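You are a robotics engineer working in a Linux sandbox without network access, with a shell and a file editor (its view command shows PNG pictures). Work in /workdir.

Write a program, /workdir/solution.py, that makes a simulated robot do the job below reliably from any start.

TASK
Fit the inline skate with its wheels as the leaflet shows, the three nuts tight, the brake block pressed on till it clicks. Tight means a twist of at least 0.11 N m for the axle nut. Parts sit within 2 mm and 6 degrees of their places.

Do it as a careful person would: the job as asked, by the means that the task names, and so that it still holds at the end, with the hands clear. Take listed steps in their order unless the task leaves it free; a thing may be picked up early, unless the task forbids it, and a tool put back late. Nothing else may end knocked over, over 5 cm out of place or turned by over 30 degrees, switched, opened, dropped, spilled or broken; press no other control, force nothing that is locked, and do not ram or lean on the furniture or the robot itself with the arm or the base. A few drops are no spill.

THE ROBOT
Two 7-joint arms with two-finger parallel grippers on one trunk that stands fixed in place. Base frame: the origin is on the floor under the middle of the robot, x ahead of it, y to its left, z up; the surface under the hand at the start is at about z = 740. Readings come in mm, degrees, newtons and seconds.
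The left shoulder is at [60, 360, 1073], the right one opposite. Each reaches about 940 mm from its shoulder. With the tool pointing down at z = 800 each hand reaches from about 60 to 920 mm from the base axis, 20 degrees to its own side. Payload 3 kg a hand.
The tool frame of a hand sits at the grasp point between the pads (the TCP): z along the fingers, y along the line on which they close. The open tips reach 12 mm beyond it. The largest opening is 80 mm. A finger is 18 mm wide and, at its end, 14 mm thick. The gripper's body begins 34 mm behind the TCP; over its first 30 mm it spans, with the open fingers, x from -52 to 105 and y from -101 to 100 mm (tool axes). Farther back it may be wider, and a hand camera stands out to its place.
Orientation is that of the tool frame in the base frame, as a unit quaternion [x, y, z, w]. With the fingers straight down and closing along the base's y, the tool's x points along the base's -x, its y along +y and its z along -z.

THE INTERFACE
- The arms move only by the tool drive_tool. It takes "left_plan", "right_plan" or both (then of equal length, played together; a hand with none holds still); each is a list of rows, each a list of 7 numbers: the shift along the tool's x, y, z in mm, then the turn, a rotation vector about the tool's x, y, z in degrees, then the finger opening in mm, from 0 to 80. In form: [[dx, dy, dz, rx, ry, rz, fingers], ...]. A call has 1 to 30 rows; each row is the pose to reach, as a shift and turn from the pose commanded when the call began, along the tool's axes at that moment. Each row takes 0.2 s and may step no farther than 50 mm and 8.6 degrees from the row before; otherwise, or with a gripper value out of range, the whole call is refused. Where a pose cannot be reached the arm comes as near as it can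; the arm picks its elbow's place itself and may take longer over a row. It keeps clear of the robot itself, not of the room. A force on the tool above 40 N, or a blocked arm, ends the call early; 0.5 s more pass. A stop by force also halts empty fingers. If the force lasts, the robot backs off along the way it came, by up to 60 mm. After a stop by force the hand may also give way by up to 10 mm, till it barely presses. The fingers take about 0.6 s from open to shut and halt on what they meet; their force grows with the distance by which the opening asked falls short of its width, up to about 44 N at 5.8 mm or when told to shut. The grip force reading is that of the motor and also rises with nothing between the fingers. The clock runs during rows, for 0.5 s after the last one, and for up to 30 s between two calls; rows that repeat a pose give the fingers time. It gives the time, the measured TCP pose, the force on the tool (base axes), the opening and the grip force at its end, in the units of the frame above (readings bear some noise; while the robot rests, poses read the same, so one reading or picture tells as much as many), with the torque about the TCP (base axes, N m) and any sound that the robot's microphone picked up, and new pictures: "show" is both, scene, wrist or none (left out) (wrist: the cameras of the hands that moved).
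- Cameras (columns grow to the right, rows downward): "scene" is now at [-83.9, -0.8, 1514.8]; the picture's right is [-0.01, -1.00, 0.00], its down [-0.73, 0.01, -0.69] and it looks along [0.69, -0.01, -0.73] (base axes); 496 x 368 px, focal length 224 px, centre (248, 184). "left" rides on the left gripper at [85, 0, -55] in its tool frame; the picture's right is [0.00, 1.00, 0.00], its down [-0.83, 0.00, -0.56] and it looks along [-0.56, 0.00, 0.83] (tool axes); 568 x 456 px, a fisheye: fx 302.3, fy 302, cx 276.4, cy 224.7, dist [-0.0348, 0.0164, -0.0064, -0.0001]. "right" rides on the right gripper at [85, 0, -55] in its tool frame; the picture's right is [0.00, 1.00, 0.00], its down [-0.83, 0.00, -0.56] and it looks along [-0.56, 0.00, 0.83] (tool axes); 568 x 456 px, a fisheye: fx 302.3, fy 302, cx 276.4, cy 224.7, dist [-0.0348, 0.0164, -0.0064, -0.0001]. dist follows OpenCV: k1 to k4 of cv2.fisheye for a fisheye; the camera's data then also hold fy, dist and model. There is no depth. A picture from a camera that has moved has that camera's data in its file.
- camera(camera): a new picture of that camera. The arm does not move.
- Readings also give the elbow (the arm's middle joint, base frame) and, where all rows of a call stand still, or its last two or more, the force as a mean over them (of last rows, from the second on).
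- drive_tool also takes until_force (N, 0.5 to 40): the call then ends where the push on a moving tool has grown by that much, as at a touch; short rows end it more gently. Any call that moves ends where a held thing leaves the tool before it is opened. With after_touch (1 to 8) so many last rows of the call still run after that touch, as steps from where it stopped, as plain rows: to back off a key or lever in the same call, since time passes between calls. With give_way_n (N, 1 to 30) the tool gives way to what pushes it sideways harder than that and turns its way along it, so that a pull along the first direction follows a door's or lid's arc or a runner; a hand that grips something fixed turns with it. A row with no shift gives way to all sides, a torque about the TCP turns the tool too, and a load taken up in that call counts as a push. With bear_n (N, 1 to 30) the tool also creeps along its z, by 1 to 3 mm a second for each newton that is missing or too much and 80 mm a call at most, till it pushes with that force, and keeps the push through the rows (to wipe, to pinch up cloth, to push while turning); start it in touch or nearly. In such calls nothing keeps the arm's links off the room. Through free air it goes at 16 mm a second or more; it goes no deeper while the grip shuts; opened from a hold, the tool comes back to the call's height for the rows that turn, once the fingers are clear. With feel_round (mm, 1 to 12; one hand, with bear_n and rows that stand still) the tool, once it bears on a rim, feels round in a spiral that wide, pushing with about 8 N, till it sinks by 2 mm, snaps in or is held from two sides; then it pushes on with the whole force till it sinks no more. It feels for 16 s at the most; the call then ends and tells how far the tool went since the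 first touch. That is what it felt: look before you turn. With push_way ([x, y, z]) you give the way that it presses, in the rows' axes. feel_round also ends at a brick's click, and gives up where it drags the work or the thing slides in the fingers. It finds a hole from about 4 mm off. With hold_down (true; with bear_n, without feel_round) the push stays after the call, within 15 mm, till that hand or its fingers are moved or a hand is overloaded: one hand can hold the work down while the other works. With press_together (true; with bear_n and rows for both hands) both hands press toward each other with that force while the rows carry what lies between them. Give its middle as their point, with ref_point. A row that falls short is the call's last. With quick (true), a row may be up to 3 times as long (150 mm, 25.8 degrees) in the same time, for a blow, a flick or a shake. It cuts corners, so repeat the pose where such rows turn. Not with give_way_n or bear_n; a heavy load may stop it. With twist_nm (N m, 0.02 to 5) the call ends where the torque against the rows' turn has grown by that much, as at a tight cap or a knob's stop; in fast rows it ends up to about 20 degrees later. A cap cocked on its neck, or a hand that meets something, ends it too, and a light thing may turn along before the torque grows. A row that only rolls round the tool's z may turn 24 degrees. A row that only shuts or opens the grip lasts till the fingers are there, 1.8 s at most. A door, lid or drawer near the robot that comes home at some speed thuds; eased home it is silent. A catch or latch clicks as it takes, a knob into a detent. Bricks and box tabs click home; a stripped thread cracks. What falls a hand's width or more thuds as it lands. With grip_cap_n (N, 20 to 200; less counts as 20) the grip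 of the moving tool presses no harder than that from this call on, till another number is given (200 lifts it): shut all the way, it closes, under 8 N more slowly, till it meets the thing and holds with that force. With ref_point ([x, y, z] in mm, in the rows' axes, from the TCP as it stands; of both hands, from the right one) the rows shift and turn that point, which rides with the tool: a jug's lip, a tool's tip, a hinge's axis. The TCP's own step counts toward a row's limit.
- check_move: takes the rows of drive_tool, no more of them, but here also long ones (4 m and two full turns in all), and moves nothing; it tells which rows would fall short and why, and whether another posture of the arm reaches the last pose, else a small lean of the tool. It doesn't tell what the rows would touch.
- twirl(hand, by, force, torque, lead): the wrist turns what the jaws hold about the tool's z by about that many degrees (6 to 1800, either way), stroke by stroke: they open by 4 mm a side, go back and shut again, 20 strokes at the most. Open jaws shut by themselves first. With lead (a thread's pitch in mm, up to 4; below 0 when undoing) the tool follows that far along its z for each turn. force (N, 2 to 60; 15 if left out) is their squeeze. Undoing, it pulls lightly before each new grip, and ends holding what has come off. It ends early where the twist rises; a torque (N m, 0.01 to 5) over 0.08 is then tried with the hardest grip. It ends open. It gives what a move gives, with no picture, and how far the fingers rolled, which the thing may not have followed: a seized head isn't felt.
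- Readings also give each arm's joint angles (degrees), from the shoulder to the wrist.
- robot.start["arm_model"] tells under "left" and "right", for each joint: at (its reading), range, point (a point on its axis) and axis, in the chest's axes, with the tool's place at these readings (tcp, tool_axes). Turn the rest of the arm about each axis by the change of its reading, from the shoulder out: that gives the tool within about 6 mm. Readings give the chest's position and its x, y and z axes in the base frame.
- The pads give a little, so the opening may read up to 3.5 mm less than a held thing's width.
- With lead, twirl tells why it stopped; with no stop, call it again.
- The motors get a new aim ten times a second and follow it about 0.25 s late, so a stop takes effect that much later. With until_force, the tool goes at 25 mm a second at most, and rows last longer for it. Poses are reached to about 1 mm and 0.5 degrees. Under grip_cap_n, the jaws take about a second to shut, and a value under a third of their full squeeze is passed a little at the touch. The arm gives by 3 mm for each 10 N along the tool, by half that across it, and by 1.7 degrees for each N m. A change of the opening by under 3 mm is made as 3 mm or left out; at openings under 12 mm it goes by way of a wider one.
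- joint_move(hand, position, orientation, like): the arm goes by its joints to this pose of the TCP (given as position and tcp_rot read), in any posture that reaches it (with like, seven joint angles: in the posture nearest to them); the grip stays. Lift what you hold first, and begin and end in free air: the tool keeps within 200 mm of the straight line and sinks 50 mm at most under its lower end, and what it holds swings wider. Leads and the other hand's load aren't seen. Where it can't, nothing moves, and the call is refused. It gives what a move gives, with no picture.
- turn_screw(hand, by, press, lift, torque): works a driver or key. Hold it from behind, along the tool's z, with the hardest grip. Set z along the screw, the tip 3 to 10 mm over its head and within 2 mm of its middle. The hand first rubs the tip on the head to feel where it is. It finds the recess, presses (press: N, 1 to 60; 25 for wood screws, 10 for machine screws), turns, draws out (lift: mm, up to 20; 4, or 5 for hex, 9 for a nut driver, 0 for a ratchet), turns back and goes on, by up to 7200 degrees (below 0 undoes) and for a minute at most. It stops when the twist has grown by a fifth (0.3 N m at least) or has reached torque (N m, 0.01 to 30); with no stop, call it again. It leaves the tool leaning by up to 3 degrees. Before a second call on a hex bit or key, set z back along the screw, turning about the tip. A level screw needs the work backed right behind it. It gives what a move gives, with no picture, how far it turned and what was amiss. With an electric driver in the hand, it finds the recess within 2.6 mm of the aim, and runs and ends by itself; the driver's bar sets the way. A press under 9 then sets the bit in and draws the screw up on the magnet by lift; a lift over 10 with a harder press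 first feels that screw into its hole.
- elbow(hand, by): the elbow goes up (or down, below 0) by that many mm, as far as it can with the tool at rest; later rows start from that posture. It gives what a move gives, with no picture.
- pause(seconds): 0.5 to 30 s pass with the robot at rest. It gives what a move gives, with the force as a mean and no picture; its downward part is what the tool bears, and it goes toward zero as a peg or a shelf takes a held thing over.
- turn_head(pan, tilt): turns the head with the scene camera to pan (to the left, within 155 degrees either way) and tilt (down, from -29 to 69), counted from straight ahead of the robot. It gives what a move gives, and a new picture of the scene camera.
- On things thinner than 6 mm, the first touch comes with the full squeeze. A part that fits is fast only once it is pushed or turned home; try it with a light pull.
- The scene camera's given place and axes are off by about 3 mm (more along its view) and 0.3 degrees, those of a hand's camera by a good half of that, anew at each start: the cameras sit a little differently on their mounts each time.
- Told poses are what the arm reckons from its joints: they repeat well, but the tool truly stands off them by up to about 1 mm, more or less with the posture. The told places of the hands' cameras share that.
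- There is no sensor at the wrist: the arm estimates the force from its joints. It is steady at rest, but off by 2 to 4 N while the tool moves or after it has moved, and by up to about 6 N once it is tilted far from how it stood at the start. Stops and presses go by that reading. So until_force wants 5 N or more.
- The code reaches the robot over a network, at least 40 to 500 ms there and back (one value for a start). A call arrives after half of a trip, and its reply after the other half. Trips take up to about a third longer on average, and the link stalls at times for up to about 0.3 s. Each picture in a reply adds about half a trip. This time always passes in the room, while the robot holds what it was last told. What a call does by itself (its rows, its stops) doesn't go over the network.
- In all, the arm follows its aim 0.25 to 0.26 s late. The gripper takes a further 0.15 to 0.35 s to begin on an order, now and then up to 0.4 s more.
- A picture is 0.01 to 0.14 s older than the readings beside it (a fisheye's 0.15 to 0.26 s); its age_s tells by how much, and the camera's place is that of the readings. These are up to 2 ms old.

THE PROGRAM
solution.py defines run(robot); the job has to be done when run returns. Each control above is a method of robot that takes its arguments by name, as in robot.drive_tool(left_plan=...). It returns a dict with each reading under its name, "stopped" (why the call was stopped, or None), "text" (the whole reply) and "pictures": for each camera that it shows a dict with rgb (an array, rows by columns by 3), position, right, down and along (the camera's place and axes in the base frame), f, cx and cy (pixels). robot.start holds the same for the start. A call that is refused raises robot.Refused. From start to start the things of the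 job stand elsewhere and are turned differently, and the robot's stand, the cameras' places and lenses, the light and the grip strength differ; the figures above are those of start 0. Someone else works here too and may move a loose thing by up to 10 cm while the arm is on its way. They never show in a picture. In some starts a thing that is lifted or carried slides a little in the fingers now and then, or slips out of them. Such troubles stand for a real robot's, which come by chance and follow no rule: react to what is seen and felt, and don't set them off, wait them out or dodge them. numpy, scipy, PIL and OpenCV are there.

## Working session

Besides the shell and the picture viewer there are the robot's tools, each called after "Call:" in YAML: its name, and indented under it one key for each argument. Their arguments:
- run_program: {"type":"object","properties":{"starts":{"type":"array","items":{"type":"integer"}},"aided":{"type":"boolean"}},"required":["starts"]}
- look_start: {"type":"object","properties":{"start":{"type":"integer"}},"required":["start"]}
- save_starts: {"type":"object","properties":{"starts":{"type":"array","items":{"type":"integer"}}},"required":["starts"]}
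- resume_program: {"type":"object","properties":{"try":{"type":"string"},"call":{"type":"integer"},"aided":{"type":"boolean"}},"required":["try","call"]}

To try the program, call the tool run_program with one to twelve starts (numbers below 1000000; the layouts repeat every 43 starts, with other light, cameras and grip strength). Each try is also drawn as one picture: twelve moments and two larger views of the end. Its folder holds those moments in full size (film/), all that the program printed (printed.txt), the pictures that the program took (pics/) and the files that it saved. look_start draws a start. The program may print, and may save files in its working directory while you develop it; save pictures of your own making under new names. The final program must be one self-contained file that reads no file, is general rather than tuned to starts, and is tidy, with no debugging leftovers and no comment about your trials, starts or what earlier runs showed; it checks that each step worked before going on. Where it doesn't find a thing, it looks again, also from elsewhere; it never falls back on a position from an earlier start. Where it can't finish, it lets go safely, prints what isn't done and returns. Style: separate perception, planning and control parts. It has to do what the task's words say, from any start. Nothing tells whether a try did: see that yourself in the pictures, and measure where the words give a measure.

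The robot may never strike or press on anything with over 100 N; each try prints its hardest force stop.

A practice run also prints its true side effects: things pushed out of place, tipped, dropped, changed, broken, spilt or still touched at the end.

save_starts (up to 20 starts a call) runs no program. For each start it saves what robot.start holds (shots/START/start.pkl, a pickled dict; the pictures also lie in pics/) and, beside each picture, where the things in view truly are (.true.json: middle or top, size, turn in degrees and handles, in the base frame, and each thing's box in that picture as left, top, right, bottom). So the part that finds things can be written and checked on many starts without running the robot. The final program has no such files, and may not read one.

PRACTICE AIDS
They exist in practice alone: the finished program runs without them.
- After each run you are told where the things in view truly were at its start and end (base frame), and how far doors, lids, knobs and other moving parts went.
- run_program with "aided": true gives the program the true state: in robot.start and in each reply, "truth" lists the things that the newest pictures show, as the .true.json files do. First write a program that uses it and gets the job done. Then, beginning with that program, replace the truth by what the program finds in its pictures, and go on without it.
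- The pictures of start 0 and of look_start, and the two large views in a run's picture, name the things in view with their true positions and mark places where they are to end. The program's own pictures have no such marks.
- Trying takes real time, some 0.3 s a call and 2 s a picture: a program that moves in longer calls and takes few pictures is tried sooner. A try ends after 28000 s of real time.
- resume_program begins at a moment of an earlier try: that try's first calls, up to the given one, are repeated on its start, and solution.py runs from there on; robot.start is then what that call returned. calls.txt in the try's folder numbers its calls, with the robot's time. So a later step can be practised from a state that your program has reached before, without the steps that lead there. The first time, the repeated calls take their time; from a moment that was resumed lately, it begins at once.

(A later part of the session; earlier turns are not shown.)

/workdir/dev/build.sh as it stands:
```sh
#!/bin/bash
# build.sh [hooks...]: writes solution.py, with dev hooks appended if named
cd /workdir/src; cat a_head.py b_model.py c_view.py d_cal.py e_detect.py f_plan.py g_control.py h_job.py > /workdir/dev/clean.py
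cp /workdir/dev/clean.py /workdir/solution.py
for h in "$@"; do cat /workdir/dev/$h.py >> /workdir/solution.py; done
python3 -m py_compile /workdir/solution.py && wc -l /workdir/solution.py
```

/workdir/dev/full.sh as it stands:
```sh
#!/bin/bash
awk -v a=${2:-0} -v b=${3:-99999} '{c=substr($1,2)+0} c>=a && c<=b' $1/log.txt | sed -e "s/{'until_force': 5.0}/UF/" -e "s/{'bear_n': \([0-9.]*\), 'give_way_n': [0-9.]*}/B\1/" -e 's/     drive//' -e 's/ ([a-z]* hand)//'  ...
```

Call:
run_program:
  starts: [351,354,313,314,315,316,317,318,319,320,321,322]
  aided: true

```text
start 351: the program ran to its end; ended at 348 s after 187 calls; force stops 0; side effects: none; picture: runs/040_start351/film.png
truly, at the start (base frame, mm): wheel bearing middle [645.0, 175.0, 763.0], turned -90.0 degrees; wheel bearing middle [705.0, 175.0, 763.0], turned -90.0 degrees; bearing spacer middle [765.0, 175.0, 765.0], turned -90.0 degrees; skate wheel middle [771.0, -254.0, 764.0], turned 29.0 degrees; axle washer middle [825.0, 175.0, 765.0], turned -90.0 degrees; wheel bearing middle [645.0, 240.0, 763.0], turned -90.0 degrees; wheel bearing middle [705.0, 240.0, 763.0], turned -90.0 degrees; bearing spacer middle [765.0, 240.0, 765.0], turned -90.0 degrees; skate wheel middle [818.0, -345.0, 764.0], turned -85.0 degrees; axle washer middle [825.0, 240.0, 765.0], turned -90.0 degrees; wheel bearing middle [645.0, 305.0, 763.0], turned -90.0 degrees; wheel bearing middle [705.0, 305.0, 763.0], turned -90.0 degrees; bearing spacer middle [765.0, 305.0, 765.0], turned -90.0 degrees; skate wheel middle [805.0, -435.0, 764.0], turned -90.0 degrees; axle washer middle [825.0, 305.0, 765.0], turned -90.0 degrees; frame plate middle [645.0, -40.0, 764.0], turned -90.0 degrees
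truly, at the end (base frame, mm): wheel bearing middle [645.0, 175.0, 763.0], turned -90.0 degrees; wheel bearing middle [705.0, 175.0, 763.0], turned -90.0 degrees; bearing spacer middle [765.0, 175.0, 765.0], turned -90.0 degrees; skate wheel middle [771.0, -254.0, 764.0], turned 29.0 degrees; axle washer middle [825.0, 175.0, 765.0], turned -90.0 degrees; wheel bearing middle [645.0, 240.0, 763.0], turned -90.0 degrees; wheel bearing middle [705.0, 240.0, 763.0], turned -90.0 degrees; bearing spacer middle [765.0, 240.0, 765.0], turned -90.0 degrees; skate wheel middle [818.0, -345.0, 764.0], turned -85.0 degrees; axle washer middle [825.0, 240.0, 765.0], turned -90.0 degrees; wheel bearing middle [705.0, 305.0, 763.0], turned -90.0 degrees; skate wheel middle [747.0, 30.0, 802.0], turned -102.0 degrees; axle washer middle [825.0, 305.0, 765.0], turned -90.0 degrees; frame plate middle [646.0, -39.0, 764.0], turned -90.0 degrees; axle nut middle [925.0, -238.0, 760.0], turned 143.0 degrees; axle nut middle [745.0, -386.0, 760.0], turned 103.0 degrees
The skate is fitted.
calls 187 robot time 348.0 real min 9.5

start 354: the program ran to its end; ended at 292 s after 164 calls; force stops 0; side effects: none; picture: runs/040_start354/film.png
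truly, at the start (base frame, mm): wheel bearing middle [595.0, 125.0, 763.0], turned -90.0 degrees; wheel bearing middle [655.0, 125.0, 763.0], turned -90.0 degrees; bearing spacer middle [715.0, 125.0, 765.0], turned -90.0 degrees; skate wheel middle [874.0, -294.0, 764.0], turned 25.0 degrees; axle washer middle [775.0, 125.0, 765.0], turned -90.0 degrees; wheel bearing middle [595.0, 190.0, 763.0], turned -90.0 degrees; wheel bearing middle [655.0, 190.0, 763.0], turned -90.0 degrees; bearing spacer middle [715.0, 190.0, 765.0], turned -90.0 degrees; skate wheel middle [843.0, -424.0, 764.0], turned -140.0 degrees; axle washer middle [775.0, 190.0, 765.0], turned -90.0 degrees; wheel bearing middle [595.0, 255.0, 763.0], turned -90.0 degrees; wheel bearing middle [655.0, 255.0, 763.0], turned -90.0 degrees; bearing spacer middle [715.0, 255.0, 765.0], turned -90.0 degrees; skate wheel middle [690.0, -436.0, 764.0], turned -82.0 degrees; axle washer middle [775.0, 255.0, 765.0], turned -90.0 degrees; frame plate middle [595.0, -90.0, 764.0], turned -90.0 degrees
truly, at the end (base frame, mm): wheel bearing middle [595.0, 125.0, 763.0], turned -90.0 degrees; wheel bearing middle [655.0, 125.0, 763.0], turned -90.0 degrees; bearing spacer middle [715.0, 125.0, 765.0], turned -90.0 degrees; skate wheel middle [874.0, -294.0, 764.0], turned 25.0 degrees; axle washer middle [775.0, 125.0, 765.0], turned -90.0 degrees; wheel bearing middle [595.0, 190.0, 763.0], turned -90.0 degrees; wheel bearing middle [655.0, 190.0, 763.0], turned -90.0 degrees; bearing spacer middle [715.0, 190.0, 765.0], turned -90.0 degrees; skate wheel middle [843.0, -424.0, 764.0], turned -140.0 degrees; axle washer middle [775.0, 190.0, 765.0], turned -90.0 degrees; wheel bearing middle [655.0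, 255.0, 763.0], turned -90.0 degrees; bearing spacer middle [696.0, -19.0, 803.0], turned -91.0 degrees; skate wheel middle [696.0, -19.0, 802.0], turned -81.0 degrees; axle washer middle [775.0, 255.0, 765.0], turned -90.0 degrees; frame plate middle [595.0, -90.0, 764.0], turned -90.0 degrees; axle nut middle [568.0, -366.0, 760.0], turned -166.0 degrees
The skate is fitted.
calls 164 robot time 292.2 real min 8.7

start 313: the program ran to its end; ended at 292 s after 162 calls; force stops 0; side effects: none; picture: runs/040_start313/film.png
truly, at the start (base frame, mm): wheel bearing middle [495.0, 175.0, 763.0], turned -90.0 degrees; wheel bearing middle [555.0, 175.0, 763.0], turned -90.0 degrees; bearing spacer middle [615.0, 175.0, 765.0], turned -90.0 degrees; skate wheel middle [739.0, -237.0, 764.0], turned 4.0 degrees; axle washer middle [675.0, 175.0, 765.0], turned -90.0 degrees; wheel bearing middle [495.0, 240.0, 763.0], turned -90.0 degrees; wheel bearing middle [555.0, 240.0, 763.0], turned -90.0 degrees; bearing spacer middle [615.0, 240.0, 765.0], turned -90.0 degrees; skate wheel middle [576.0, -362.0, 764.0], turned 10.0 degrees; axle washer middle [675.0, 240.0, 765.0], turned -90.0 degrees; wheel bearing middle [495.0, 305.0, 763.0], turned -90.0 degrees; wheel bearing middle [555.0, 305.0, 763.0], turned -90.0 degrees; bearing spacer middle [615.0, 305.0, 765.0], turned -90.0 degrees; skate wheel middle [665.0, -390.0, 764.0], turned 82.0 degrees; axle washer middle [675.0, 305.0, 765.0], turned -90.0 degrees; frame plate middle [495.0, -40.0, 764.0], turned -90.0 degrees
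truly, at the end (base frame, mm): wheel bearing middle [495.0, 175.0, 763.0], turned -90.0 degrees; wheel bearing middle [555.0, 175.0, 763.0], turned -90.0 degrees; bearing spacer middle [615.0, 175.0, 765.0], turned -90.0 degrees; skate wheel middle [739.0, -237.0, 764.0], turned 4.0 degrees; axle washer middle [675.0, 175.0, 765.0], turned -90.0 degrees; wheel bearing middle [495.0, 240.0, 763.0], turned -90.0 degrees; wheel bearing middle [555.0, 240.0, 763.0], turned -90.0 degrees; bearing spacer middle [615.0, 240.0, 765.0], turned -90.0 degrees; skate wheel middle [595.0, 31.0, 802.0], turned 10.0 degrees; axle washer middle [675.0, 240.0, 765.0], turned -90.0 degrees; wheel bearing middle [555.0, 305.0, 763.0], turned -90.0 degrees; bearing spacer middle [596.0, 31.0, 803.0], turned -90.0 degrees; skate wheel middle [665.0, -390.0, 764.0], turned 82.0 degrees; axle washer middle [675.0, 305.0, 765.0], turned -90.0 degrees; frame plate middle [495.0, -40.0, 764.0], turned -90.0 degrees; axle nut middle [494.0, -205.0, 760.0], turned -25.0 degrees
The skate is fitted.
calls 162 robot time 291.4 real min 8.4

start 314: the program ran to its end; ended at 341 s after 200 calls; force stops 0; side effects: none; picture: runs/040_start314/film.png
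truly, at the start (base frame, mm): wheel bearing middle [595.0, 225.0, 763.0], turned -90.0 degrees; wheel bearing middle [655.0, 225.0, 763.0], turned -90.0 degrees; bearing spacer middle [715.0, 225.0, 765.0], turned -90.0 degrees; skate wheel middle [850.0, -194.0, 764.0], turned 124.0 degrees; axle washer middle [775.0, 225.0, 765.0], turned -90.0 degrees; wheel bearing middle [595.0, 290.0, 763.0], turned -90.0 degrees; wheel bearing middle [655.0, 290.0, 763.0], turned -90.0 degrees; bearing spacer middle [715.0, 290.0, 765.0], turned -90.0 degrees; skate wheel middle [780.0, -283.0, 764.0], turned -172.0 degrees; axle washer middle [775.0, 290.0, 765.0], turned -90.0 degrees; wheel bearing middle [595.0, 355.0, 763.0], turned -90.0 degrees; wheel bearing middle [655.0, 355.0, 763.0], turned -90.0 degrees; bearing spacer middle [715.0, 355.0, 765.0], turned -90.0 degrees; skate wheel middle [659.0, -412.0, 764.0], turned 9.0 degrees; axle washer middle [775.0, 355.0, 765.0], turned -90.0 degrees; frame plate middle [595.0, 10.0, 764.0], turned -90.0 degrees
truly, at the end (base frame, mm): wheel bearing middle [595.0, 225.0, 763.0], turned -90.0 degrees; wheel bearing middle [655.0, 225.0, 763.0], turned -90.0 degrees; bearing spacer middle [715.0, 225.0, 765.0], turned -90.0 degrees; skate wheel middle [850.0, -194.0, 764.0], turned 124.0 degrees; wheel bearing middle [595.0, 290.0, 763.0], turned -90.0 degrees; wheel bearing middle [655.0, 290.0, 763.0], turned -90.0 degrees; bearing spacer middle [715.0, 290.0, 765.0], turned -90.0 degrees; skate wheel middle [780.0, -283.0, 764.0], turned -172.0 degrees; axle washer middle [775.0, 290.0, 765.0], turned -90.0 degrees; wheel bearing middle [655.0, 355.0, 763.0], turned -90.0 degrees; skate wheel middle [696.0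, 79.0, 802.0], turned 10.0 degrees; axle washer middle [775.0, 355.0, 765.0], turned -90.0 degrees; frame plate middle [596.0, 10.0, 764.0], turned -90.0 degrees; axle nut middle [575.0, -374.0, 760.0], turned 28.0 degrees; axle nut middle [649.0, -225.0, 760.0], turned -91.0 degrees; axle nut middle [731.0, -409.0, 760.0], turned -155.0 degrees
The skate is fitted.
calls 200 robot time 340.5 real min 9.9

start 315: the program ran to its end; ended at 298 s after 176 calls; force stops 0; side effects: none; picture: runs/040_start315/film.png
truly, at the start (base frame, mm): wheel bearing middle [495.0, 75.0, 763.0], turned -90.0 degrees; wheel bearing middle [555.0, 75.0, 763.0], turned -90.0 degrees; bearing spacer middle [615.0, 75.0, 765.0], turned -90.0 degrees; skate wheel middle [465.0, -502.0, 764.0], turned -11.0 degrees; axle washer middle [675.0, 75.0, 765.0], turned -90.0 degrees; wheel bearing middle [495.0, 140.0, 763.0], turned -90.0 degrees; wheel bearing middle [555.0, 140.0, 763.0], turned -90.0 degrees; bearing spacer middle [615.0, 140.0, 765.0], turned -90.0 degrees; skate wheel middle [698.0, -448.0, 764.0], turned -34.0 degrees; axle washer middle [675.0, 140.0, 765.0], turned -90.0 degrees; wheel bearing middle [495.0, 205.0, 763.0], turned -90.0 degrees; wheel bearing middle [555.0, 205.0, 763.0], turned -90.0 degrees; bearing spacer middle [615.0, 205.0, 765.0], turned -90.0 degrees; skate wheel middle [634.0, -569.0, 764.0], turned -164.0 degrees; axle washer middle [675.0, 205.0, 765.0], turned -90.0 degrees; frame plate middle [495.0, -140.0, 764.0], turned -90.0 degrees
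truly, at the end (base frame, mm): wheel bearing middle [495.0, 75.0, 763.0], turned -90.0 degrees; wheel bearing middle [555.0, 75.0, 763.0], turned -90.0 degrees; bearing spacer middle [615.0, 75.0, 765.0], turned -90.0 degrees; skate wheel middle [596.0, -70.0, 802.0], turned -11.0 degrees; axle washer middle [675.0, 75.0, 765.0], turned -90.0 degrees; wheel bearing middle [495.0, 140.0, 763.0], turned -90.0 degrees; wheel bearing middle [555.0, 140.0, 763.0], turned -90.0 degrees; bearing spacer middle [615.0, 140.0, 765.0], turned -90.0 degrees; skate wheel middle [698.0, -448.0, 764.0], turned -34.0 degrees; axle washer middle [675.0, 140.0, 765.0], turned -90.0 degrees; wheel bearing middle [555.0, 205.0, 763.0], turned -90.0 degrees; bearing spacer middle [596.0, -70.0, 803.0], turned -94.0 degrees; skate wheel middle [634.0, -569.0, 764.0], turned -164.0 degrees; axle washer middle [675.0, 205.0, 765.0], turned -90.0 degrees; frame plate middle [495.0, -140.0, 764.0], turned -90.0 degrees; axle nut middle [640.0, -315.0, 760.0], turned 56.0 degrees
The skate is fitted.
calls 176 robot time 298.3 real min 9.1

start 316: the program ran to its end; ended at 341 s after 200 calls; force stops 0; side effects: none; picture: runs/040_start316/film.png
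truly, at the start (base frame, mm): wheel bearing middle [545.0, 175.0, 763.0], turned -90.0 degrees; wheel bearing middle [605.0, 175.0, 763.0], turned -90.0 degrees; bearing spacer middle [665.0, 175.0, 765.0], turned -90.0 degrees; skate wheel middle [804.0, -215.0, 764.0], turned 179.0 degrees; axle washer middle [725.0, 175.0, 765.0], turned -90.0 degrees; wheel bearing middle [545.0, 240.0, 763.0], turned -90.0 degrees; wheel bearing middle [605.0, 240.0, 763.0], turned -90.0 degrees; bearing spacer middle [665.0, 240.0, 765.0], turned -90.0 degrees; skate wheel middle [618.0, -285.0, 764.0], turned 10.0 degrees; axle washer middle [725.0, 240.0, 765.0], turned -90.0 degrees; wheel bearing middle [545.0, 305.0, 763.0], turned -90.0 degrees; wheel bearing middle [605.0, 305.0, 763.0], turned -90.0 degrees; bearing spacer middle [665.0, 305.0, 765.0], turned -90.0 degrees; skate wheel middle [535.0, -457.0, 764.0], turned -155.0 degrees; axle washer middle [725.0, 305.0, 765.0], turned -90.0 degrees; frame plate middle [545.0, -40.0, 764.0], turned -90.0 degrees
truly, at the end (base frame, mm): wheel bearing middle [545.0, 175.0, 763.0], turned -90.0 degrees; wheel bearing middle [605.0, 175.0, 763.0], turned -90.0 degrees; bearing spacer middle [665.0, 175.0, 765.0], turned -90.0 degrees; skate wheel middle [804.0, -215.0, 764.0], turned 179.0 degrees; axle washer middle [725.0, 175.0, 765.0], turned -90.0 degrees; wheel bearing middle [545.0, 240.0, 763.0], turned -90.0 degrees; wheel bearing middle [605.0, 240.0, 763.0], turned -90.0 degrees; bearing spacer middle [646.0, 30.0, 803.0], turned -82.0 degrees; skate wheel middle [618.0, -285.0, 764.0], turned 10.0 degrees; axle washer middle [725.0, 240.0, 765.0], turned -90.0 degrees; wheel bearing middle [646.0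, 30.0, 794.0], turned -90.0 degrees; wheel bearing middle [605.0, 305.0, 763.0], turned -90.0 degrees; bearing spacer middle [589.0, 28.0, 757.0], turned -142.0 degrees; skate wheel middle [646.0, 30.0, 802.0], turned -155.0 degrees; axle washer middle [725.0, 305.0, 765.0], turned -90.0 degrees; frame plate middle [545.0, -39.0, 764.0], turned -90.0 degrees
Trying again, as the spacer slipped out of the left hand
The skate is fitted.
calls 200 robot time 341.2 real min 9.9

start 317: the program ran to its end; ended at 308 s after 173 calls; force stops 0; side effects: none; picture: runs/040_start317/film.png
truly, at the start (base frame, mm): wheel bearing middle [495.0, 175.0, 763.0], turned -90.0 degrees; wheel bearing middle [555.0, 175.0, 763.0], turned -90.0 degrees; bearing spacer middle [615.0, 175.0, 765.0], turned -90.0 degrees; skate wheel middle [772.0, -431.0, 764.0], turned -117.0 degrees; axle washer middle [675.0, 175.0, 765.0], turned -90.0 degrees; wheel bearing middle [495.0, 240.0, 763.0], turned -90.0 degrees; wheel bearing middle [555.0, 240.0, 763.0], turned -90.0 degrees; bearing spacer middle [615.0, 240.0, 765.0], turned -90.0 degrees; skate wheel middle [725.0, -340.0, 764.0], turned -90.0 degrees; axle washer middle [675.0, 240.0, 765.0], turned -90.0 degrees; wheel bearing middle [495.0, 305.0, 763.0], turned -90.0 degrees; wheel bearing middle [555.0, 305.0, 763.0], turned -90.0 degrees; bearing spacer middle [615.0, 305.0, 765.0], turned -90.0 degrees; skate wheel middle [661.0, -451.0, 764.0], turned 76.0 degrees; axle washer middle [675.0, 305.0, 765.0], turned -90.0 degrees; frame plate middle [495.0, -40.0, 764.0], turned -90.0 degrees
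truly, at the end (base frame, mm): wheel bearing middle [495.0, 175.0, 763.0], turned -90.0 degrees; wheel bearing middle [555.0, 175.0, 763.0], turned -90.0 degrees; bearing spacer middle [615.0, 175.0, 765.0], turned -90.0 degrees; skate wheel middle [772.0, -431.0, 764.0], turned -117.0 degrees; axle washer middle [675.0, 175.0, 765.0], turned -90.0 degrees; wheel bearing middle [495.0, 240.0, 763.0], turned -90.0 degrees; wheel bearing middle [555.0, 240.0, 763.0], turned -90.0 degrees; bearing spacer middle [615.0, 240.0, 765.0], turned -90.0 degrees; skate wheel middle [725.0, -340.0, 764.0], turned -90.0 degrees; axle washer middle [675.0, 240.0, 765.0], turned -90.0 degrees; wheel bearing middle [555.0, 305.0, 763.0], turned -90.0 degrees; bearing spacer middle [595.0, 30.0, 803.0], turned -90.0 degrees; skate wheel middle [596.0, 30.0, 802.0], turned 77.0 degrees; axle washer middle [675.0, 305.0, 765.0], turned -90.0 degrees; frame plate middle [495.0, -40.0, 764.0], turned -90.0 degrees; axle nut middle [457.0, -215.0, 760.0], turned 105.0 degrees
The skate is fitted.
calls 173 robot time 307.7 real min 9.0

start 318: the program ran to its end; ended at 323 s after 165 calls; force stops 0; side effects: none; picture: runs/040_start318/film.png
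truly, at the start (base frame, mm): wheel bearing middle [495.0, 175.0, 763.0], turned -90.0 degrees; wheel bearing middle [555.0, 175.0, 763.0], turned -90.0 degrees; bearing spacer middle [615.0, 175.0, 765.0], turned -90.0 degrees; skate wheel middle [655.0, -245.0, 764.0], turned -90.0 degrees; axle washer middle [675.0, 175.0, 765.0], turned -90.0 degrees; wheel bearing middle [495.0, 240.0, 763.0], turned -90.0 degrees; wheel bearing middle [555.0, 240.0, 763.0], turned -90.0 degrees; bearing spacer middle [615.0, 240.0, 765.0], turned -90.0 degrees; skate wheel middle [754.0, -392.0, 764.0], turned -4.0 degrees; axle washer middle [675.0, 240.0, 765.0], turned -90.0 degrees; wheel bearing middle [495.0, 305.0, 763.0], turned -90.0 degrees; wheel bearing middle [555.0, 305.0, 763.0], turned -90.0 degrees; bearing spacer middle [615.0, 305.0, 765.0], turned -90.0 degrees; skate wheel middle [567.0, -440.0, 764.0], turned 155.0 degrees; axle washer middle [675.0, 305.0, 765.0], turned -90.0 degrees; frame plate middle [495.0, -40.0, 764.0], turned -90.0 degrees
truly, at the end (base frame, mm): wheel bearing middle [495.0, 175.0, 763.0], turned -90.0 degrees; wheel bearing middle [555.0, 175.0, 763.0], turned -90.0 degrees; bearing spacer middle [615.0, 175.0, 765.0], turned -90.0 degrees; skate wheel middle [655.0, -245.0, 764.0], turned -90.0 degrees; axle washer middle [675.0, 175.0, 765.0], turned -90.0 degrees; wheel bearing middle [495.0, 240.0, 763.0], turned -90.0 degrees; wheel bearing middle [555.0, 240.0, 763.0], turned -90.0 degrees; bearing spacer middle [615.0, 240.0, 765.0], turned -90.0 degrees; skate wheel middle [754.0, -392.0, 764.0], turned -4.0 degrees; axle washer middle [675.0, 240.0, 765.0], turned -90.0 degrees; wheel bearing middle [555.0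, 305.0, 763.0], turned -90.0 degrees; bearing spacer middle [596.0, 30.0, 803.0], turned -90.0 degrees; skate wheel middle [596.0, 30.0, 802.0], turned 154.0 degrees; axle washer middle [675.0, 305.0, 765.0], turned -90.0 degrees; frame plate middle [495.0, -40.0, 764.0], turned -90.0 degrees; axle nut middle [490.0, -449.0, 760.0], turned 126.0 degrees
The skate is fitted.
calls 165 robot time 323.1 real min 9.5

start 319: the program ran to its end; ended at 286 s after 167 calls; force stops 0; side effects: none; picture: runs/040_start319/film.png
truly, at the start (base frame, mm): wheel bearing middle [545.0, 225.0, 763.0], turned -90.0 degrees; wheel bearing middle [605.0, 225.0, 763.0], turned -90.0 degrees; bearing spacer middle [665.0, 225.0, 765.0], turned -90.0 degrees; skate wheel middle [772.0, -182.0, 764.0], turned 105.0 degrees; axle washer middle [725.0, 225.0, 765.0], turned -90.0 degrees; wheel bearing middle [545.0, 290.0, 763.0], turned -90.0 degrees; wheel bearing middle [605.0, 290.0, 763.0], turned -90.0 degrees; bearing spacer middle [665.0, 290.0, 765.0], turned -90.0 degrees; skate wheel middle [775.0, -290.0, 764.0], turned -90.0 degrees; axle washer middle [725.0, 290.0, 765.0], turned -90.0 degrees; wheel bearing middle [545.0, 355.0, 763.0], turned -90.0 degrees; wheel bearing middle [605.0, 355.0, 763.0], turned -90.0 degrees; bearing spacer middle [665.0, 355.0, 765.0], turned -90.0 degrees; skate wheel middle [641.0, -294.0, 764.0], turned 179.0 degrees; axle washer middle [725.0, 355.0, 765.0], turned -90.0 degrees; frame plate middle [545.0, 10.0, 764.0], turned -90.0 degrees
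truly, at the end (base frame, mm): wheel bearing middle [545.0, 225.0, 763.0], turned -90.0 degrees; wheel bearing middle [605.0, 225.0, 763.0], turned -90.0 degrees; bearing spacer middle [665.0, 225.0, 765.0], turned -90.0 degrees; skate wheel middle [772.0, -182.0, 764.0], turned 105.0 degrees; axle washer middle [725.0, 225.0, 765.0], turned -90.0 degrees; wheel bearing middle [545.0, 290.0, 763.0], turned -90.0 degrees; wheel bearing middle [605.0, 290.0, 763.0], turned -90.0 degrees; bearing spacer middle [665.0, 290.0, 765.0], turned -90.0 degrees; skate wheel middle [645.0, 80.0, 802.0], turned -90.0 degrees; axle washer middle [725.0, 290.0, 765.0], turned -90.0 degrees; wheel bearing middle [605.0, 355.0, 763.0], turned -90.0 degrees; bearing spacer middle [646.0, 80.0, 803.0], turned -90.0 degrees; skate wheel middle [641.0, -294.0, 764.0], turned 179.0 degrees; axle washer middle [725.0, 355.0, 765.0], turned -90.0 degrees; frame plate middle [545.0, 10.0, 764.0], turned -90.0 degrees; axle nut middle [631.0, -201.0, 760.0], turned 139.0 degrees
The skate is fitted.
calls 167 robot time 285.7 real min 8.4

start 320: the program ran to its end; ended at 290 s after 161 calls; force stops 0; side effects: none; picture: runs/040_start320/film.png
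truly, at the start (base frame, mm): wheel bearing middle [495.0, 125.0, 763.0], turned -90.0 degrees; wheel bearing middle [555.0, 125.0, 763.0], turned -90.0 degrees; bearing spacer middle [615.0, 125.0, 765.0], turned -90.0 degrees; skate wheel middle [486.0, -254.0, 764.0], turned -88.0 degrees; axle washer middle [675.0, 125.0, 765.0], turned -90.0 degrees; wheel bearing middle [495.0, 190.0, 763.0], turned -90.0 degrees; wheel bearing middle [555.0, 190.0, 763.0], turned -90.0 degrees; bearing spacer middle [615.0, 190.0, 765.0], turned -90.0 degrees; skate wheel middle [637.0, -372.0, 764.0], turned 87.0 degrees; axle washer middle [675.0, 190.0, 765.0], turned -90.0 degrees; wheel bearing middle [495.0, 255.0, 763.0], turned -90.0 degrees; wheel bearing middle [555.0, 255.0, 763.0], turned -90.0 degrees; bearing spacer middle [615.0, 255.0, 765.0], turned -90.0 degrees; skate wheel middle [650.0, -497.0, 764.0], turned -105.0 degrees; axle washer middle [675.0, 255.0, 765.0], turned -90.0 degrees; frame plate middle [495.0, -90.0, 764.0], turned -90.0 degrees
truly, at the end (base frame, mm): wheel bearing middle [495.0, 125.0, 763.0], turned -90.0 degrees; wheel bearing middle [555.0, 125.0, 763.0], turned -90.0 degrees; bearing spacer middle [615.0, 125.0, 765.0], turned -90.0 degrees; skate wheel middle [596.0, -20.0, 802.0], turned -87.0 degrees; axle washer middle [675.0, 125.0, 765.0], turned -90.0 degrees; wheel bearing middle [495.0, 190.0, 763.0], turned -90.0 degrees; wheel bearing middle [555.0, 190.0, 763.0], turned -90.0 degrees; bearing spacer middle [615.0, 190.0, 765.0], turned -90.0 degrees; skate wheel middle [637.0, -372.0, 764.0], turned 87.0 degrees; axle washer middle [675.0, 190.0, 765.0], turned -90.0 degrees; wheel bearing middle [555.0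, 255.0, 763.0], turned -90.0 degrees; bearing spacer middle [596.0, -20.0, 803.0], turned -90.0 degrees; skate wheel middle [650.0, -497.0, 764.0], turned -105.0 degrees; axle washer middle [675.0, 255.0, 765.0], turned -90.0 degrees; frame plate middle [495.0, -90.0, 764.0], turned -90.0 degrees; axle nut middle [452.0, -358.0, 760.0], turned -24.0 degrees
The skate is fitted.
calls 161 robot time 290.0 real min 9.1

start 321: the program ran to its end; ended at 295 s after 166 calls; force stops 0; side effects: none; picture: runs/040_start321/film.png
truly, at the start (base frame, mm): wheel bearing middle [495.0, 75.0, 763.0], turned -90.0 degrees; wheel bearing middle [555.0, 75.0, 763.0], turned -90.0 degrees; bearing spacer middle [615.0, 75.0, 765.0], turned -90.0 degrees; skate wheel middle [598.0, -330.0, 764.0], turned 141.0 degrees; axle washer middle [675.0, 75.0, 765.0], turned -90.0 degrees; wheel bearing middle [495.0, 140.0, 763.0], turned -90.0 degrees; wheel bearing middle [555.0, 140.0, 763.0], turned -90.0 degrees; bearing spacer middle [615.0, 140.0, 765.0], turned -90.0 degrees; skate wheel middle [746.0, -385.0, 764.0], turned -179.0 degrees; axle washer middle [675.0, 140.0, 765.0], turned -90.0 degrees; wheel bearing middle [495.0, 205.0, 763.0], turned -90.0 degrees; wheel bearing middle [555.0, 205.0, 763.0], turned -90.0 degrees; bearing spacer middle [615.0, 205.0, 765.0], turned -90.0 degrees; skate wheel middle [749.0, -516.0, 764.0], turned -145.0 degrees; axle washer middle [675.0, 205.0, 765.0], turned -90.0 degrees; frame plate middle [495.0, -140.0, 764.0], turned -90.0 degrees
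truly, at the end (base frame, mm): wheel bearing middle [495.0, 75.0, 763.0], turned -90.0 degrees; wheel bearing middle [555.0, 75.0, 763.0], turned -90.0 degrees; bearing spacer middle [615.0, 75.0, 765.0], turned -90.0 degrees; skate wheel middle [598.0, -330.0, 764.0], turned 141.0 degrees; axle washer middle [675.0, 75.0, 765.0], turned -90.0 degrees; wheel bearing middle [495.0, 140.0, 763.0], turned -90.0 degrees; wheel bearing middle [555.0, 140.0, 763.0], turned -90.0 degrees; bearing spacer middle [615.0, 140.0, 765.0], turned -90.0 degrees; skate wheel middle [595.0, -70.0, 802.0], turned -179.0 degrees; axle washer middle [675.0, 140.0, 765.0], turned -90.0 degrees; wheel bearing middle [555.0, 205.0, 763.0], turned -90.0 degrees; bearing spacer middle [595.0, -70.0, 803.0], turned -90.0 degrees; skate wheel middle [749.0, -516.0, 764.0], turned -145.0 degrees; axle washer middle [675.0, 205.0, 765.0], turned -90.0 degrees; frame plate middle [495.0, -140.0, 764.0], turned -90.0 degrees; axle nut middle [451.0, -428.0, 760.0], turned 138.0 degrees
The skate is fitted.
calls 166 robot time 294.7 real min 8.5

start 322: the program ran to its end; ended at 363 s after 163 calls; force stops 0; side effects: none; picture: runs/040_start322/film.png
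truly, at the start (base frame, mm): wheel bearing middle [645.0, 125.0, 763.0], turned -90.0 degrees; wheel bearing middle [705.0, 125.0, 763.0], turned -90.0 degrees; bearing spacer middle [765.0, 125.0, 765.0], turned -90.0 degrees; skate wheel middle [786.0, -536.0, 762.0], turned 151.0 degrees; axle washer middle [825.0, 125.0, 765.0], turned -90.0 degrees; wheel bearing middle [645.0, 190.0, 763.0], turned -90.0 degrees; wheel bearing middle [705.0, 190.0, 763.0], turned -90.0 degrees; bearing spacer middle [765.0, 190.0, 765.0], turned -90.0 degrees; skate wheel middle [903.0, -314.0, 764.0], turned 119.0 degrees; axle washer middle [825.0, 190.0, 765.0], turned -90.0 degrees; wheel bearing middle [645.0, 255.0, 763.0], turned -90.0 degrees; wheel bearing middle [705.0, 255.0, 763.0], turned -90.0 degrees; bearing spacer middle [765.0, 255.0, 765.0], turned -90.0 degrees; skate wheel middle [797.0, -423.0, 764.0], turned 119.0 degrees; axle washer middle [825.0, 255.0, 765.0], turned -90.0 degrees; frame plate middle [645.0, -90.0, 764.0], turned -90.0 degrees
truly, at the end (base frame, mm): wheel bearing middle [645.0, 125.0, 763.0], turned -90.0 degrees; wheel bearing middle [705.0, 125.0, 763.0], turned -90.0 degrees; bearing spacer middle [765.0, 125.0, 765.0], turned -90.0 degrees; skate wheel middle [786.0, -536.0, 762.0], turned 151.0 degrees; axle washer middle [825.0, 125.0, 765.0], turned -90.0 degrees; wheel bearing middle [645.0, 190.0, 763.0], turned -90.0 degrees; wheel bearing middle [705.0, 190.0, 763.0], turned -90.0 degrees; bearing spacer middle [765.0, 190.0, 765.0], turned -90.0 degrees; skate wheel middle [903.0, -314.0, 764.0], turned 119.0 degrees; axle washer middle [825.0, 190.0, 765.0], turned -90.0 degrees; wheel bearing middle [705.0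, 255.0, 763.0], turned -90.0 degrees; bearing spacer middle [746.0, -19.0, 803.0], turned -90.0 degrees; skate wheel middle [746.0, -20.0, 802.0], turned 119.0 degrees; axle washer middle [825.0, 255.0, 765.0], turned -90.0 degrees; frame plate middle [645.0, -90.0, 764.0], turned -90.0 degrees; axle nut middle [590.0, -423.0, 751.0], turned 1.0 degrees
The skate is fitted.
calls 163 robot time 362.8 real min 10.1
```

```bash
cd /workdir; for d in runs/040_*; do n=$(grep '===== brake' $d/log.txt | head -1 | cut -d'[' -f2 | cut -d' ' -f1); echo "== $d"; dev/full.sh $d $n | grep -A12 -E 'B18' | grep -E 'B18|try_on|proud|until_force|PRINT' | cut -c1-120;  dev/full.sh $d $n | grep -A2 'try_on' | tail -2 | cut -c1-100; done
```

```text
== runs/040_start313
[150 267s] r 8 B18 [591.5  88.9 818.1] h-50.4 t0.3 w 32.6 F [-3. -1. 14.] e4  
[151 269s] try_on brake block ok=True height -5.0 (seat -3.5) 
[159 284s] r 22 {'until_force': 30.0} [591.7  89.7 828.4] h0.2 t0.1 w 0.0 F [1. 0. 2.] e11 row 20: TOUCH snap
[159 284s] proud brake block -2.0 
[152 271s] r 2  [591.2  88.3 818.7] h-50.4 t0.5 w 38.6 F [ 1.  1. -0.] e4  
[153 272s] r 2  [591.1  88.  831.8] h-50.4 t0.3 w 38.6 F [-0. -0. -0.] e4  
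== runs/040_start314
[190 321s] l 8 B18 [691.7 136.9 818.9] h-50.2 t0.7 w 32.7 F [-1. -0. 16.] e10  
[191 322s] try_on brake block ok=True height -3.4 (seat -3.5) 
[197 334s] l 22 {'until_force': 30.0} [693.6 136.6 828.7] h-0.6 t0.1 w 0.0 F [-1.  2.  3.] e3 row 21: TOUCH snap
[197 334s] proud brake block -1.2 
[192 324s] l 2  [691.2 137.1 819.2] h-50.2 t0.7 w 38.7 F [-0. -0. -2.] e10  
[193 325s] l 2  [690.7 138.5 831.4] h-50.2 t0.7 w 38.7 F [ 0. -1. -2.] e10  
== runs/040_start315
[164 275s] r 8 B18 [594.5 -10.7 833.4] h-49.7 t0.6 w 32.7 F [-5. -2. 16.] e6  
[165 278s] r 8 B18 [592.3 -11.4 823.8] h-49.7 t0.6 w 32.7 F [-1. -0.  1.] e6  
[166 280s] r 8 B18 [592.6 -11.5 817.3] h-49.7 t0.2 w 32.7 F [-3. -1. 16.] e6  snap
[167 281s] try_on brake block ok=True height -5.8 (seat -3.5) 
[173 292s] r 22 {'until_force': 30.0} [593.7 -12.2 828.4] h0.1 t0.3 w 0.0 F [-2. -1.  4.] e11 row 18: TOUCH 
[173 292s] proud brake block -1.5 
[168 282s] r 2  [590.8 -11.7 816. ] h-49.7 t0.6 w 38.6 F [-1.  0.  0.] e6  
[169 283s] r 2  [590.6 -12.  831. ] h-49.5 t0.6 w 38.6 F [-2.  0.  0.] e5  
== runs/040_start316
[190 320s] r 8 B18 [641.2  87.5 817.6] h-50.1 t0.5 w 33.0 F [-1. -3.  0.] e6  
[191 322s] try_on brake block ok=True height -5.2 (seat -3.5) 
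[197 334s] r 22 {'until_force': 30.0} [642.4  88.3 827.9] h0.3 t0.3 w 0.0 F [-1. -1.  1.] e13 row 22: TOUCH snap
[197 334s] proud brake block -1.8 
[192 324s] r 2  [641.5  87.7 817.6] h-50.1 t0.5 w 39.1 F [-1. -2.  0.] e6  
[193 325s] r 2  [641.7  87.6 830.7] h-50.1 t0.5 w 39.1 F [-1. -2. -1.] e6  
== runs/040_start317
[162 284s] r 8 B18 [592.1  88.  820.6] h-50.1 t0.6 w 33.2 F [-0. -2. -1.] e4  
[163 287s] r 8 B18 [592.1  87.9 815.8] h-50.1 t0.1 w 32.9 F [-2. -3. 17.] e4  snap
[164 288s] try_on brake block ok=True height -6.5 (seat -3.5) 
[170 300s] r 22 {'until_force': 30.0} [593.6  88.5 827.9] h-0.2 t0.2 w 0.0 F [-1. -3.  3.] e11 row 19: TOUCH 
[170 300s] proud brake block -1.3 
[165 290s] r 2  [591.9  87.7 815.9] h-50.2 t0.1 w 38.9 F [-1. -1. -1.] e4  
[166 291s] r 2  [590.   87.  828.1] h-50.1 t0.1 w 38.9 F [ 0. -1. -0.] e4  
== runs/040_start318
[156 302s] r 8 B18 [590.9  88.1 817.7] h-50.1 t1.2 w 32.4 F [-0.  0.  0.] e6  
[157 304s] try_on brake block ok=True height -4.1 (seat -3.5) 
[162 316s] r 22 {'until_force': 30.0} [594.2  88.4 827.8] h0.2 t0.5 w 0.0 F [ 0. -2.  2.] e12 row 21: TOUCH snap
[162 316s] proud brake block -1.2 
[165 323s] PRINT The skate is fitted.
[158 306s] r 2  [590.9  88.2 817.6] h-50.1 t1.0 w 39.3 F [-1.  0.  0.] e6  
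[159 307s] r 2  [590.4  87.4 831.5] h-50.1 t1.0 w 39.3 F [-2.  0. -0.] e5  
== runs/040_start319
[160 269s] r 2  [640.5 137.3 818.6] h-49.9 t0.3 w 38.8 F [-0.  2.  0.] e3  
[161 270s] r 2  [640.  137.1 833.7] h-49.9 t0.3 w 38.8 F [0. 3. 1.] e3  
== runs/040_start320
[150 268s] r 8 B18 [591.8  36.9 821.7] h-50.2 t0.7 w 32.6 F [-0. -1.  1.] e2  
[151 270s] r 8 B18 [592.3  37.5 816.4] h-50.2 t1.5 w 32.6 F [-2. -2. 18.] e2  snap
[152 272s] try_on brake block ok=True height -5.8 (seat -3.5) 
[158 283s] r 22 {'until_force': 30.0} [592.3  37.  827.2] h-0.0 t0.1 w 0.0 F [-0. -2.  4.] e8 row 18: TOUCH 
[158 283s] proud brake block -1.5 
[153 273s] r 2  [591.   36.2 814.3] h-50.1 t1.5 w 38.9 F [1. 0. 0.] e2  
[154 274s] r 2  [590.7  36.  829.9] h-50.1 t1.5 w 38.9 F [ 0.  0. -0.] e2  
== runs/040_start321
[155 272s] r 8 B18 [591.8 -12.1 820.9] h-50.4 t0.7 w 32.4 F [-2. -3. 16.] e5  
[156 274s] r 8 B18 [591.8 -12.2 820.9] h-50.4 t0.8 w 32.4 F [-2. -2. 17.] e5  
[157 275s] try_on brake block ok=True height -1.4 (seat -3.5) 
[163 288s] r 23 {'until_force': 30.0} [593.5 -11.2 828.4] h-0.2 t0.3 w 0.0 F [-2. -1.  1.] e11 row 19: TOUCH snap
[163 288s] proud brake block -1.8 
[158 277s] r 2  [591.2 -12.7 821.5] h-49.9 t0.3 w 39.4 F [-2. -2.  2.] e5  
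[159 278s] r 2  [590.4 -12.5 836.2] h-49.9 t0.3 w 39.4 F [-0. -1. -1.] e5  
== runs/040_start322
[153 339s] r 8 B18 [741.6  39.2 819.4] h-50.2 t0.5 w 32.8 F [-0. -0.  6.] e1  
[154 341s] try_on brake block ok=True height -3.8 (seat -3.5) 
[160 354s] r 22 {'until_force': 30.0} [742.5  38.4 829. ] h0.2 t0.5 w 0.0 F [-1. -2.  3.] e7 row 21: TOUCH snap
[160 354s] proud brake block -1.0 
[155 342s] r 2  [741.3  39.2 818.1] h-50.1 t0.3 w 38.6 F [-1.  0.  1.] e1  
[156 344s] r 2  [741.3  39.2 833. ] h-50.2 t0.3 w 38.6 F [0. 1. 1.] e1  
== runs/040_start351
[177 327s] l 8 B18 [742.   87.7 816.7] h-50.1 t0.4 w 33.0 F [-2.  2. 11.] e23  snap
[178 329s] try_on brake block ok=True height -6.0 (seat -3.5) 
[184 341s] l 22 {'until_force': 30.0} [742.6  87.7 828. ] h-0.2 t0.2 w 0.0 F [-3.  2.  2.] e13 row 20: TOUCH 
[184 341s] proud brake block -1.7 
[179 331s] l 2  [741.9  87.7 816.7] h-50.1 t0.4 w 39.0 F [-1.  0.  0.] e22  
[180 332s] l 2  [741.6  87.9 830.2] h-50.1 t0.3 w 39.0 F [-2.  1.  0.] e22  
== runs/040_start354
[153 268s] r 8 B18 [691.9  38.6 821.6] h-49.9 t0.8 w 32.9 F [0. 0. 0.] e0  
[154 271s] r 8 B18 [692.9  38.9 815.9] h-49.9 t0.4 w 32.9 F [-2. -2. 16.] e0  snap
[155 272s] try_on brake block ok=True height -6.6 (seat -3.5) 
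[161 285s] r 22 {'until_force': 30.0} [693.3  39.  827.8] h-0.2 t0.4 w 0.0 F [ 0. -1.  4.] e8 row 20: TOUCH 
[161 285s] proud brake block -1.8 
[156 275s] r 2  [692.6  38.6 815.9] h-49.8 t0.4 w 38.8 F [ 1. -1.  1.] e0  
[157 276s] r 2  [690.9  37.4 829.2] h-49.8 t0.4 w 38.8 F [ 1.  2. -1.] e0  
```

```bash
cd /workdir && for s in 319 315; do d=runs/040_start$s; n=$(grep '===== brake' $d/log.txt | head -1 | cut -d'[' -f2 | cut -d' ' -f1); echo "== $d"; dev/full.sh $d $n | tail -22 | cut -c1-120; done; ls runs/040_start319; cat runs/040_start319/printed.txt | tail -5
```

```text
== runs/040_start319
[150 252s] r 5  [ 633.4 -359.7  818.2] h45.2 t0.2 w 30.7 F [-1.  2. -1.] e10  
[151 252s] check_load views 1 load [-0.03  1.2  14.08] tilt 0.0 yaw 0.0 w 30.7  
[151 252s] pick brake block right ok=True h45 t0 open 48 exact True rel 0 cost 1.4 
[152 256s] r 14  [ 582.3 -165.7  810.4] h-50.2 t0.1 w 30.5 F [-1.  1. -0.] e1  
[153 259s] r 12  [586.3 136.8 801. ] h-50.1 t0.1 w 30.5 F [-1.  1.  1.] e4  
[154 261s] r 6  [639.9 136.4 849.2] h-50.1 t0.1 w 30.5 F [-2.  2. -1.] e3  
[155 262s] r 2  [640.  136.6 837.2] h-50.1 t0.1 w 32.3 F [-1.  1. -0.] e3  
[156 263s] r 3  [640.1 136.9 838.4] h-50.1 t0.2 w 32.8 F [-1.  1. -0.] e3  
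[157 264s] r 3  [640.6 137.5 838.2] h-50.1 t0.4 w 32.8 F [-1.  1. -0.] e3  
[158 265s] r 3  [640.2 137.1 838.1] h-49.9 t0.3 w 32.8 F [-0.  2. -0.] e3  
[159 268s] r 9 UF [640.5 137.4 818.6] h-49.9 t0.3 w 32.8 F [-0.  2.  0.] e3 row 9: TOUCH 
[159 268s] try_on brake block ok=True height -4.2 (seat -3.5) 
[160 269s] r 2  [640.5 137.3 818.6] h-49.9 t0.3 w 38.8 F [-0.  2.  0.] e3  
[161 270s] r 2  [640.  137.1 833.7] h-49.9 t0.3 w 38.8 F [0. 3. 1.] e3  
[162 272s] r 9  [641.5 137.8 834.1] h0.0 t0.5 w 0.0 F [-1.  2.  0.] e11  
[163 274s] r 2  [641.5 137.9 834.2] h-0.1 t0.5 w 0.0 F [-1.  2.  0.] e11  
[164 278s] r 22 {'until_force': 30.0} [643.1 138.  827.7] h-0.1 t0.6 w 0.0 F [-0.  1.  2.] e11 row 22: TOUCH snap
[164 278s] proud brake block -2.0 
[165 279s] r 2  [642.7 138.3 832.4] h-0.1 t0.5 w 0.0 F [-1.  2.  0.] e11  
[166 281s] r 2  [642.7 138.6 869.4] h-0.1 t0.5 w 0.0 F [-1.  1.  1.] e10  
[167 286s] r 18  [ 431.5 -478.9 1003.2] h-0.1 t0.3 w 79.9 F [-1.  2. -1.] e4  
[167 286s] PRINT The skate is fitted.
== runs/040_start315
[158 265s] r 10  [ 533.6 -313.8  810.5] h-49.7 t0.4 w 30.0 F [-4. -0.  1.] e1  
[159 268s] r 12  [536.6 -10.9 802.3] h-49.5 t0.3 w 30.0 F [-3. -0. -0.] e5  
[160 270s] r 6  [593.9 -10.3 849.9] h-49.5 t0.3 w 30.0 F [-2.  0.  0.] e5  
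[161 271s] r 2  [592.9 -11.1 838.4] h-49.7 t0.4 w 32.0 F [-2. -0.  1.] e5  
[162 272s] r 3  [594.  -10.7 838.3] h-49.7 t0.4 w 32.7 F [-1.  1.  2.] e5  
[163 273s] r 9 UF [593.9 -10.8 834.9] h-49.7 t0.3 w 32.7 F [-2. -1.  3.] e6 row 4: TOUCH 
[164 275s] r 8 B18 [594.5 -10.7 833.4] h-49.7 t0.6 w 32.7 F [-5. -2. 16.] e6  
[165 278s] r 8 B18 [592.3 -11.4 823.8] h-49.7 t0.6 w 32.7 F [-1. -0.  1.] e6  
[166 280s] r 8 B18 [592.6 -11.5 817.3] h-49.7 t0.2 w 32.7 F [-3. -1. 16.] e6  snap
[167 281s] r 5 B4.0 [592.1 -11.8 817.4] h-49.7 t0.2 w 32.7 F [1. 0. 3.] e6  
[167 281s] try_on brake block ok=True height -5.8 (seat -3.5) 
[168 282s] r 2  [590.8 -11.7 816. ] h-49.7 t0.6 w 38.6 F [-1.  0.  0.] e6  
[169 283s] r 2  [590.6 -12.  831. ] h-49.5 t0.6 w 38.6 F [-2.  0.  0.] e5  
[170 286s] r 9  [593.2 -11.1 833.1] h-0.1 t0.5 w 0.0 F [ 0. -0.  0.] e12  
[171 287s] r 2  [593.2 -11.1 833. ] h-0.1 t0.5 w 0.0 F [ 0. -0.  0.] e11  
[172 288s] r 3  [593.2 -12.1 832.6] h0.2 t0.3 w 0.0 F [-0.  0.  1.] e12  
[173 292s] r 22 {'until_force': 30.0} [593.7 -12.2 828.4] h0.1 t0.3 w 0.0 F [-2. -1.  4.] e11 row 18: TOUCH 
[173 292s] proud brake block -1.5 
[174 293s] r 2  [592.9 -12.3 832.4] h0.1 t0.3 w 0.0 F [-1.  0.  1.] e11  
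[175 294s] r 2  [592.8 -12.6 869. ] h0.1 t0.5 w 0.0 F [ 0. -1.  2.] e11  
[176 298s] r 15  [ 428.  -479.3  999.4] h-0.3 t0.2 w 79.9 F [-3. -1.  1.] e1  
[176 298s] PRINT The skate is fitted.
calls.txt
film
film.png
log.txt
pics
printed.txt
solution.py
states.pkl
views.pkl
The skate is fitted.
calls 167 robot time 285.7 real min 8.4
```

```bash
cd /workdir && dev/build.sh trace && python3 dev/lint.py
```

```text
1950 /workdir/solution.py
```

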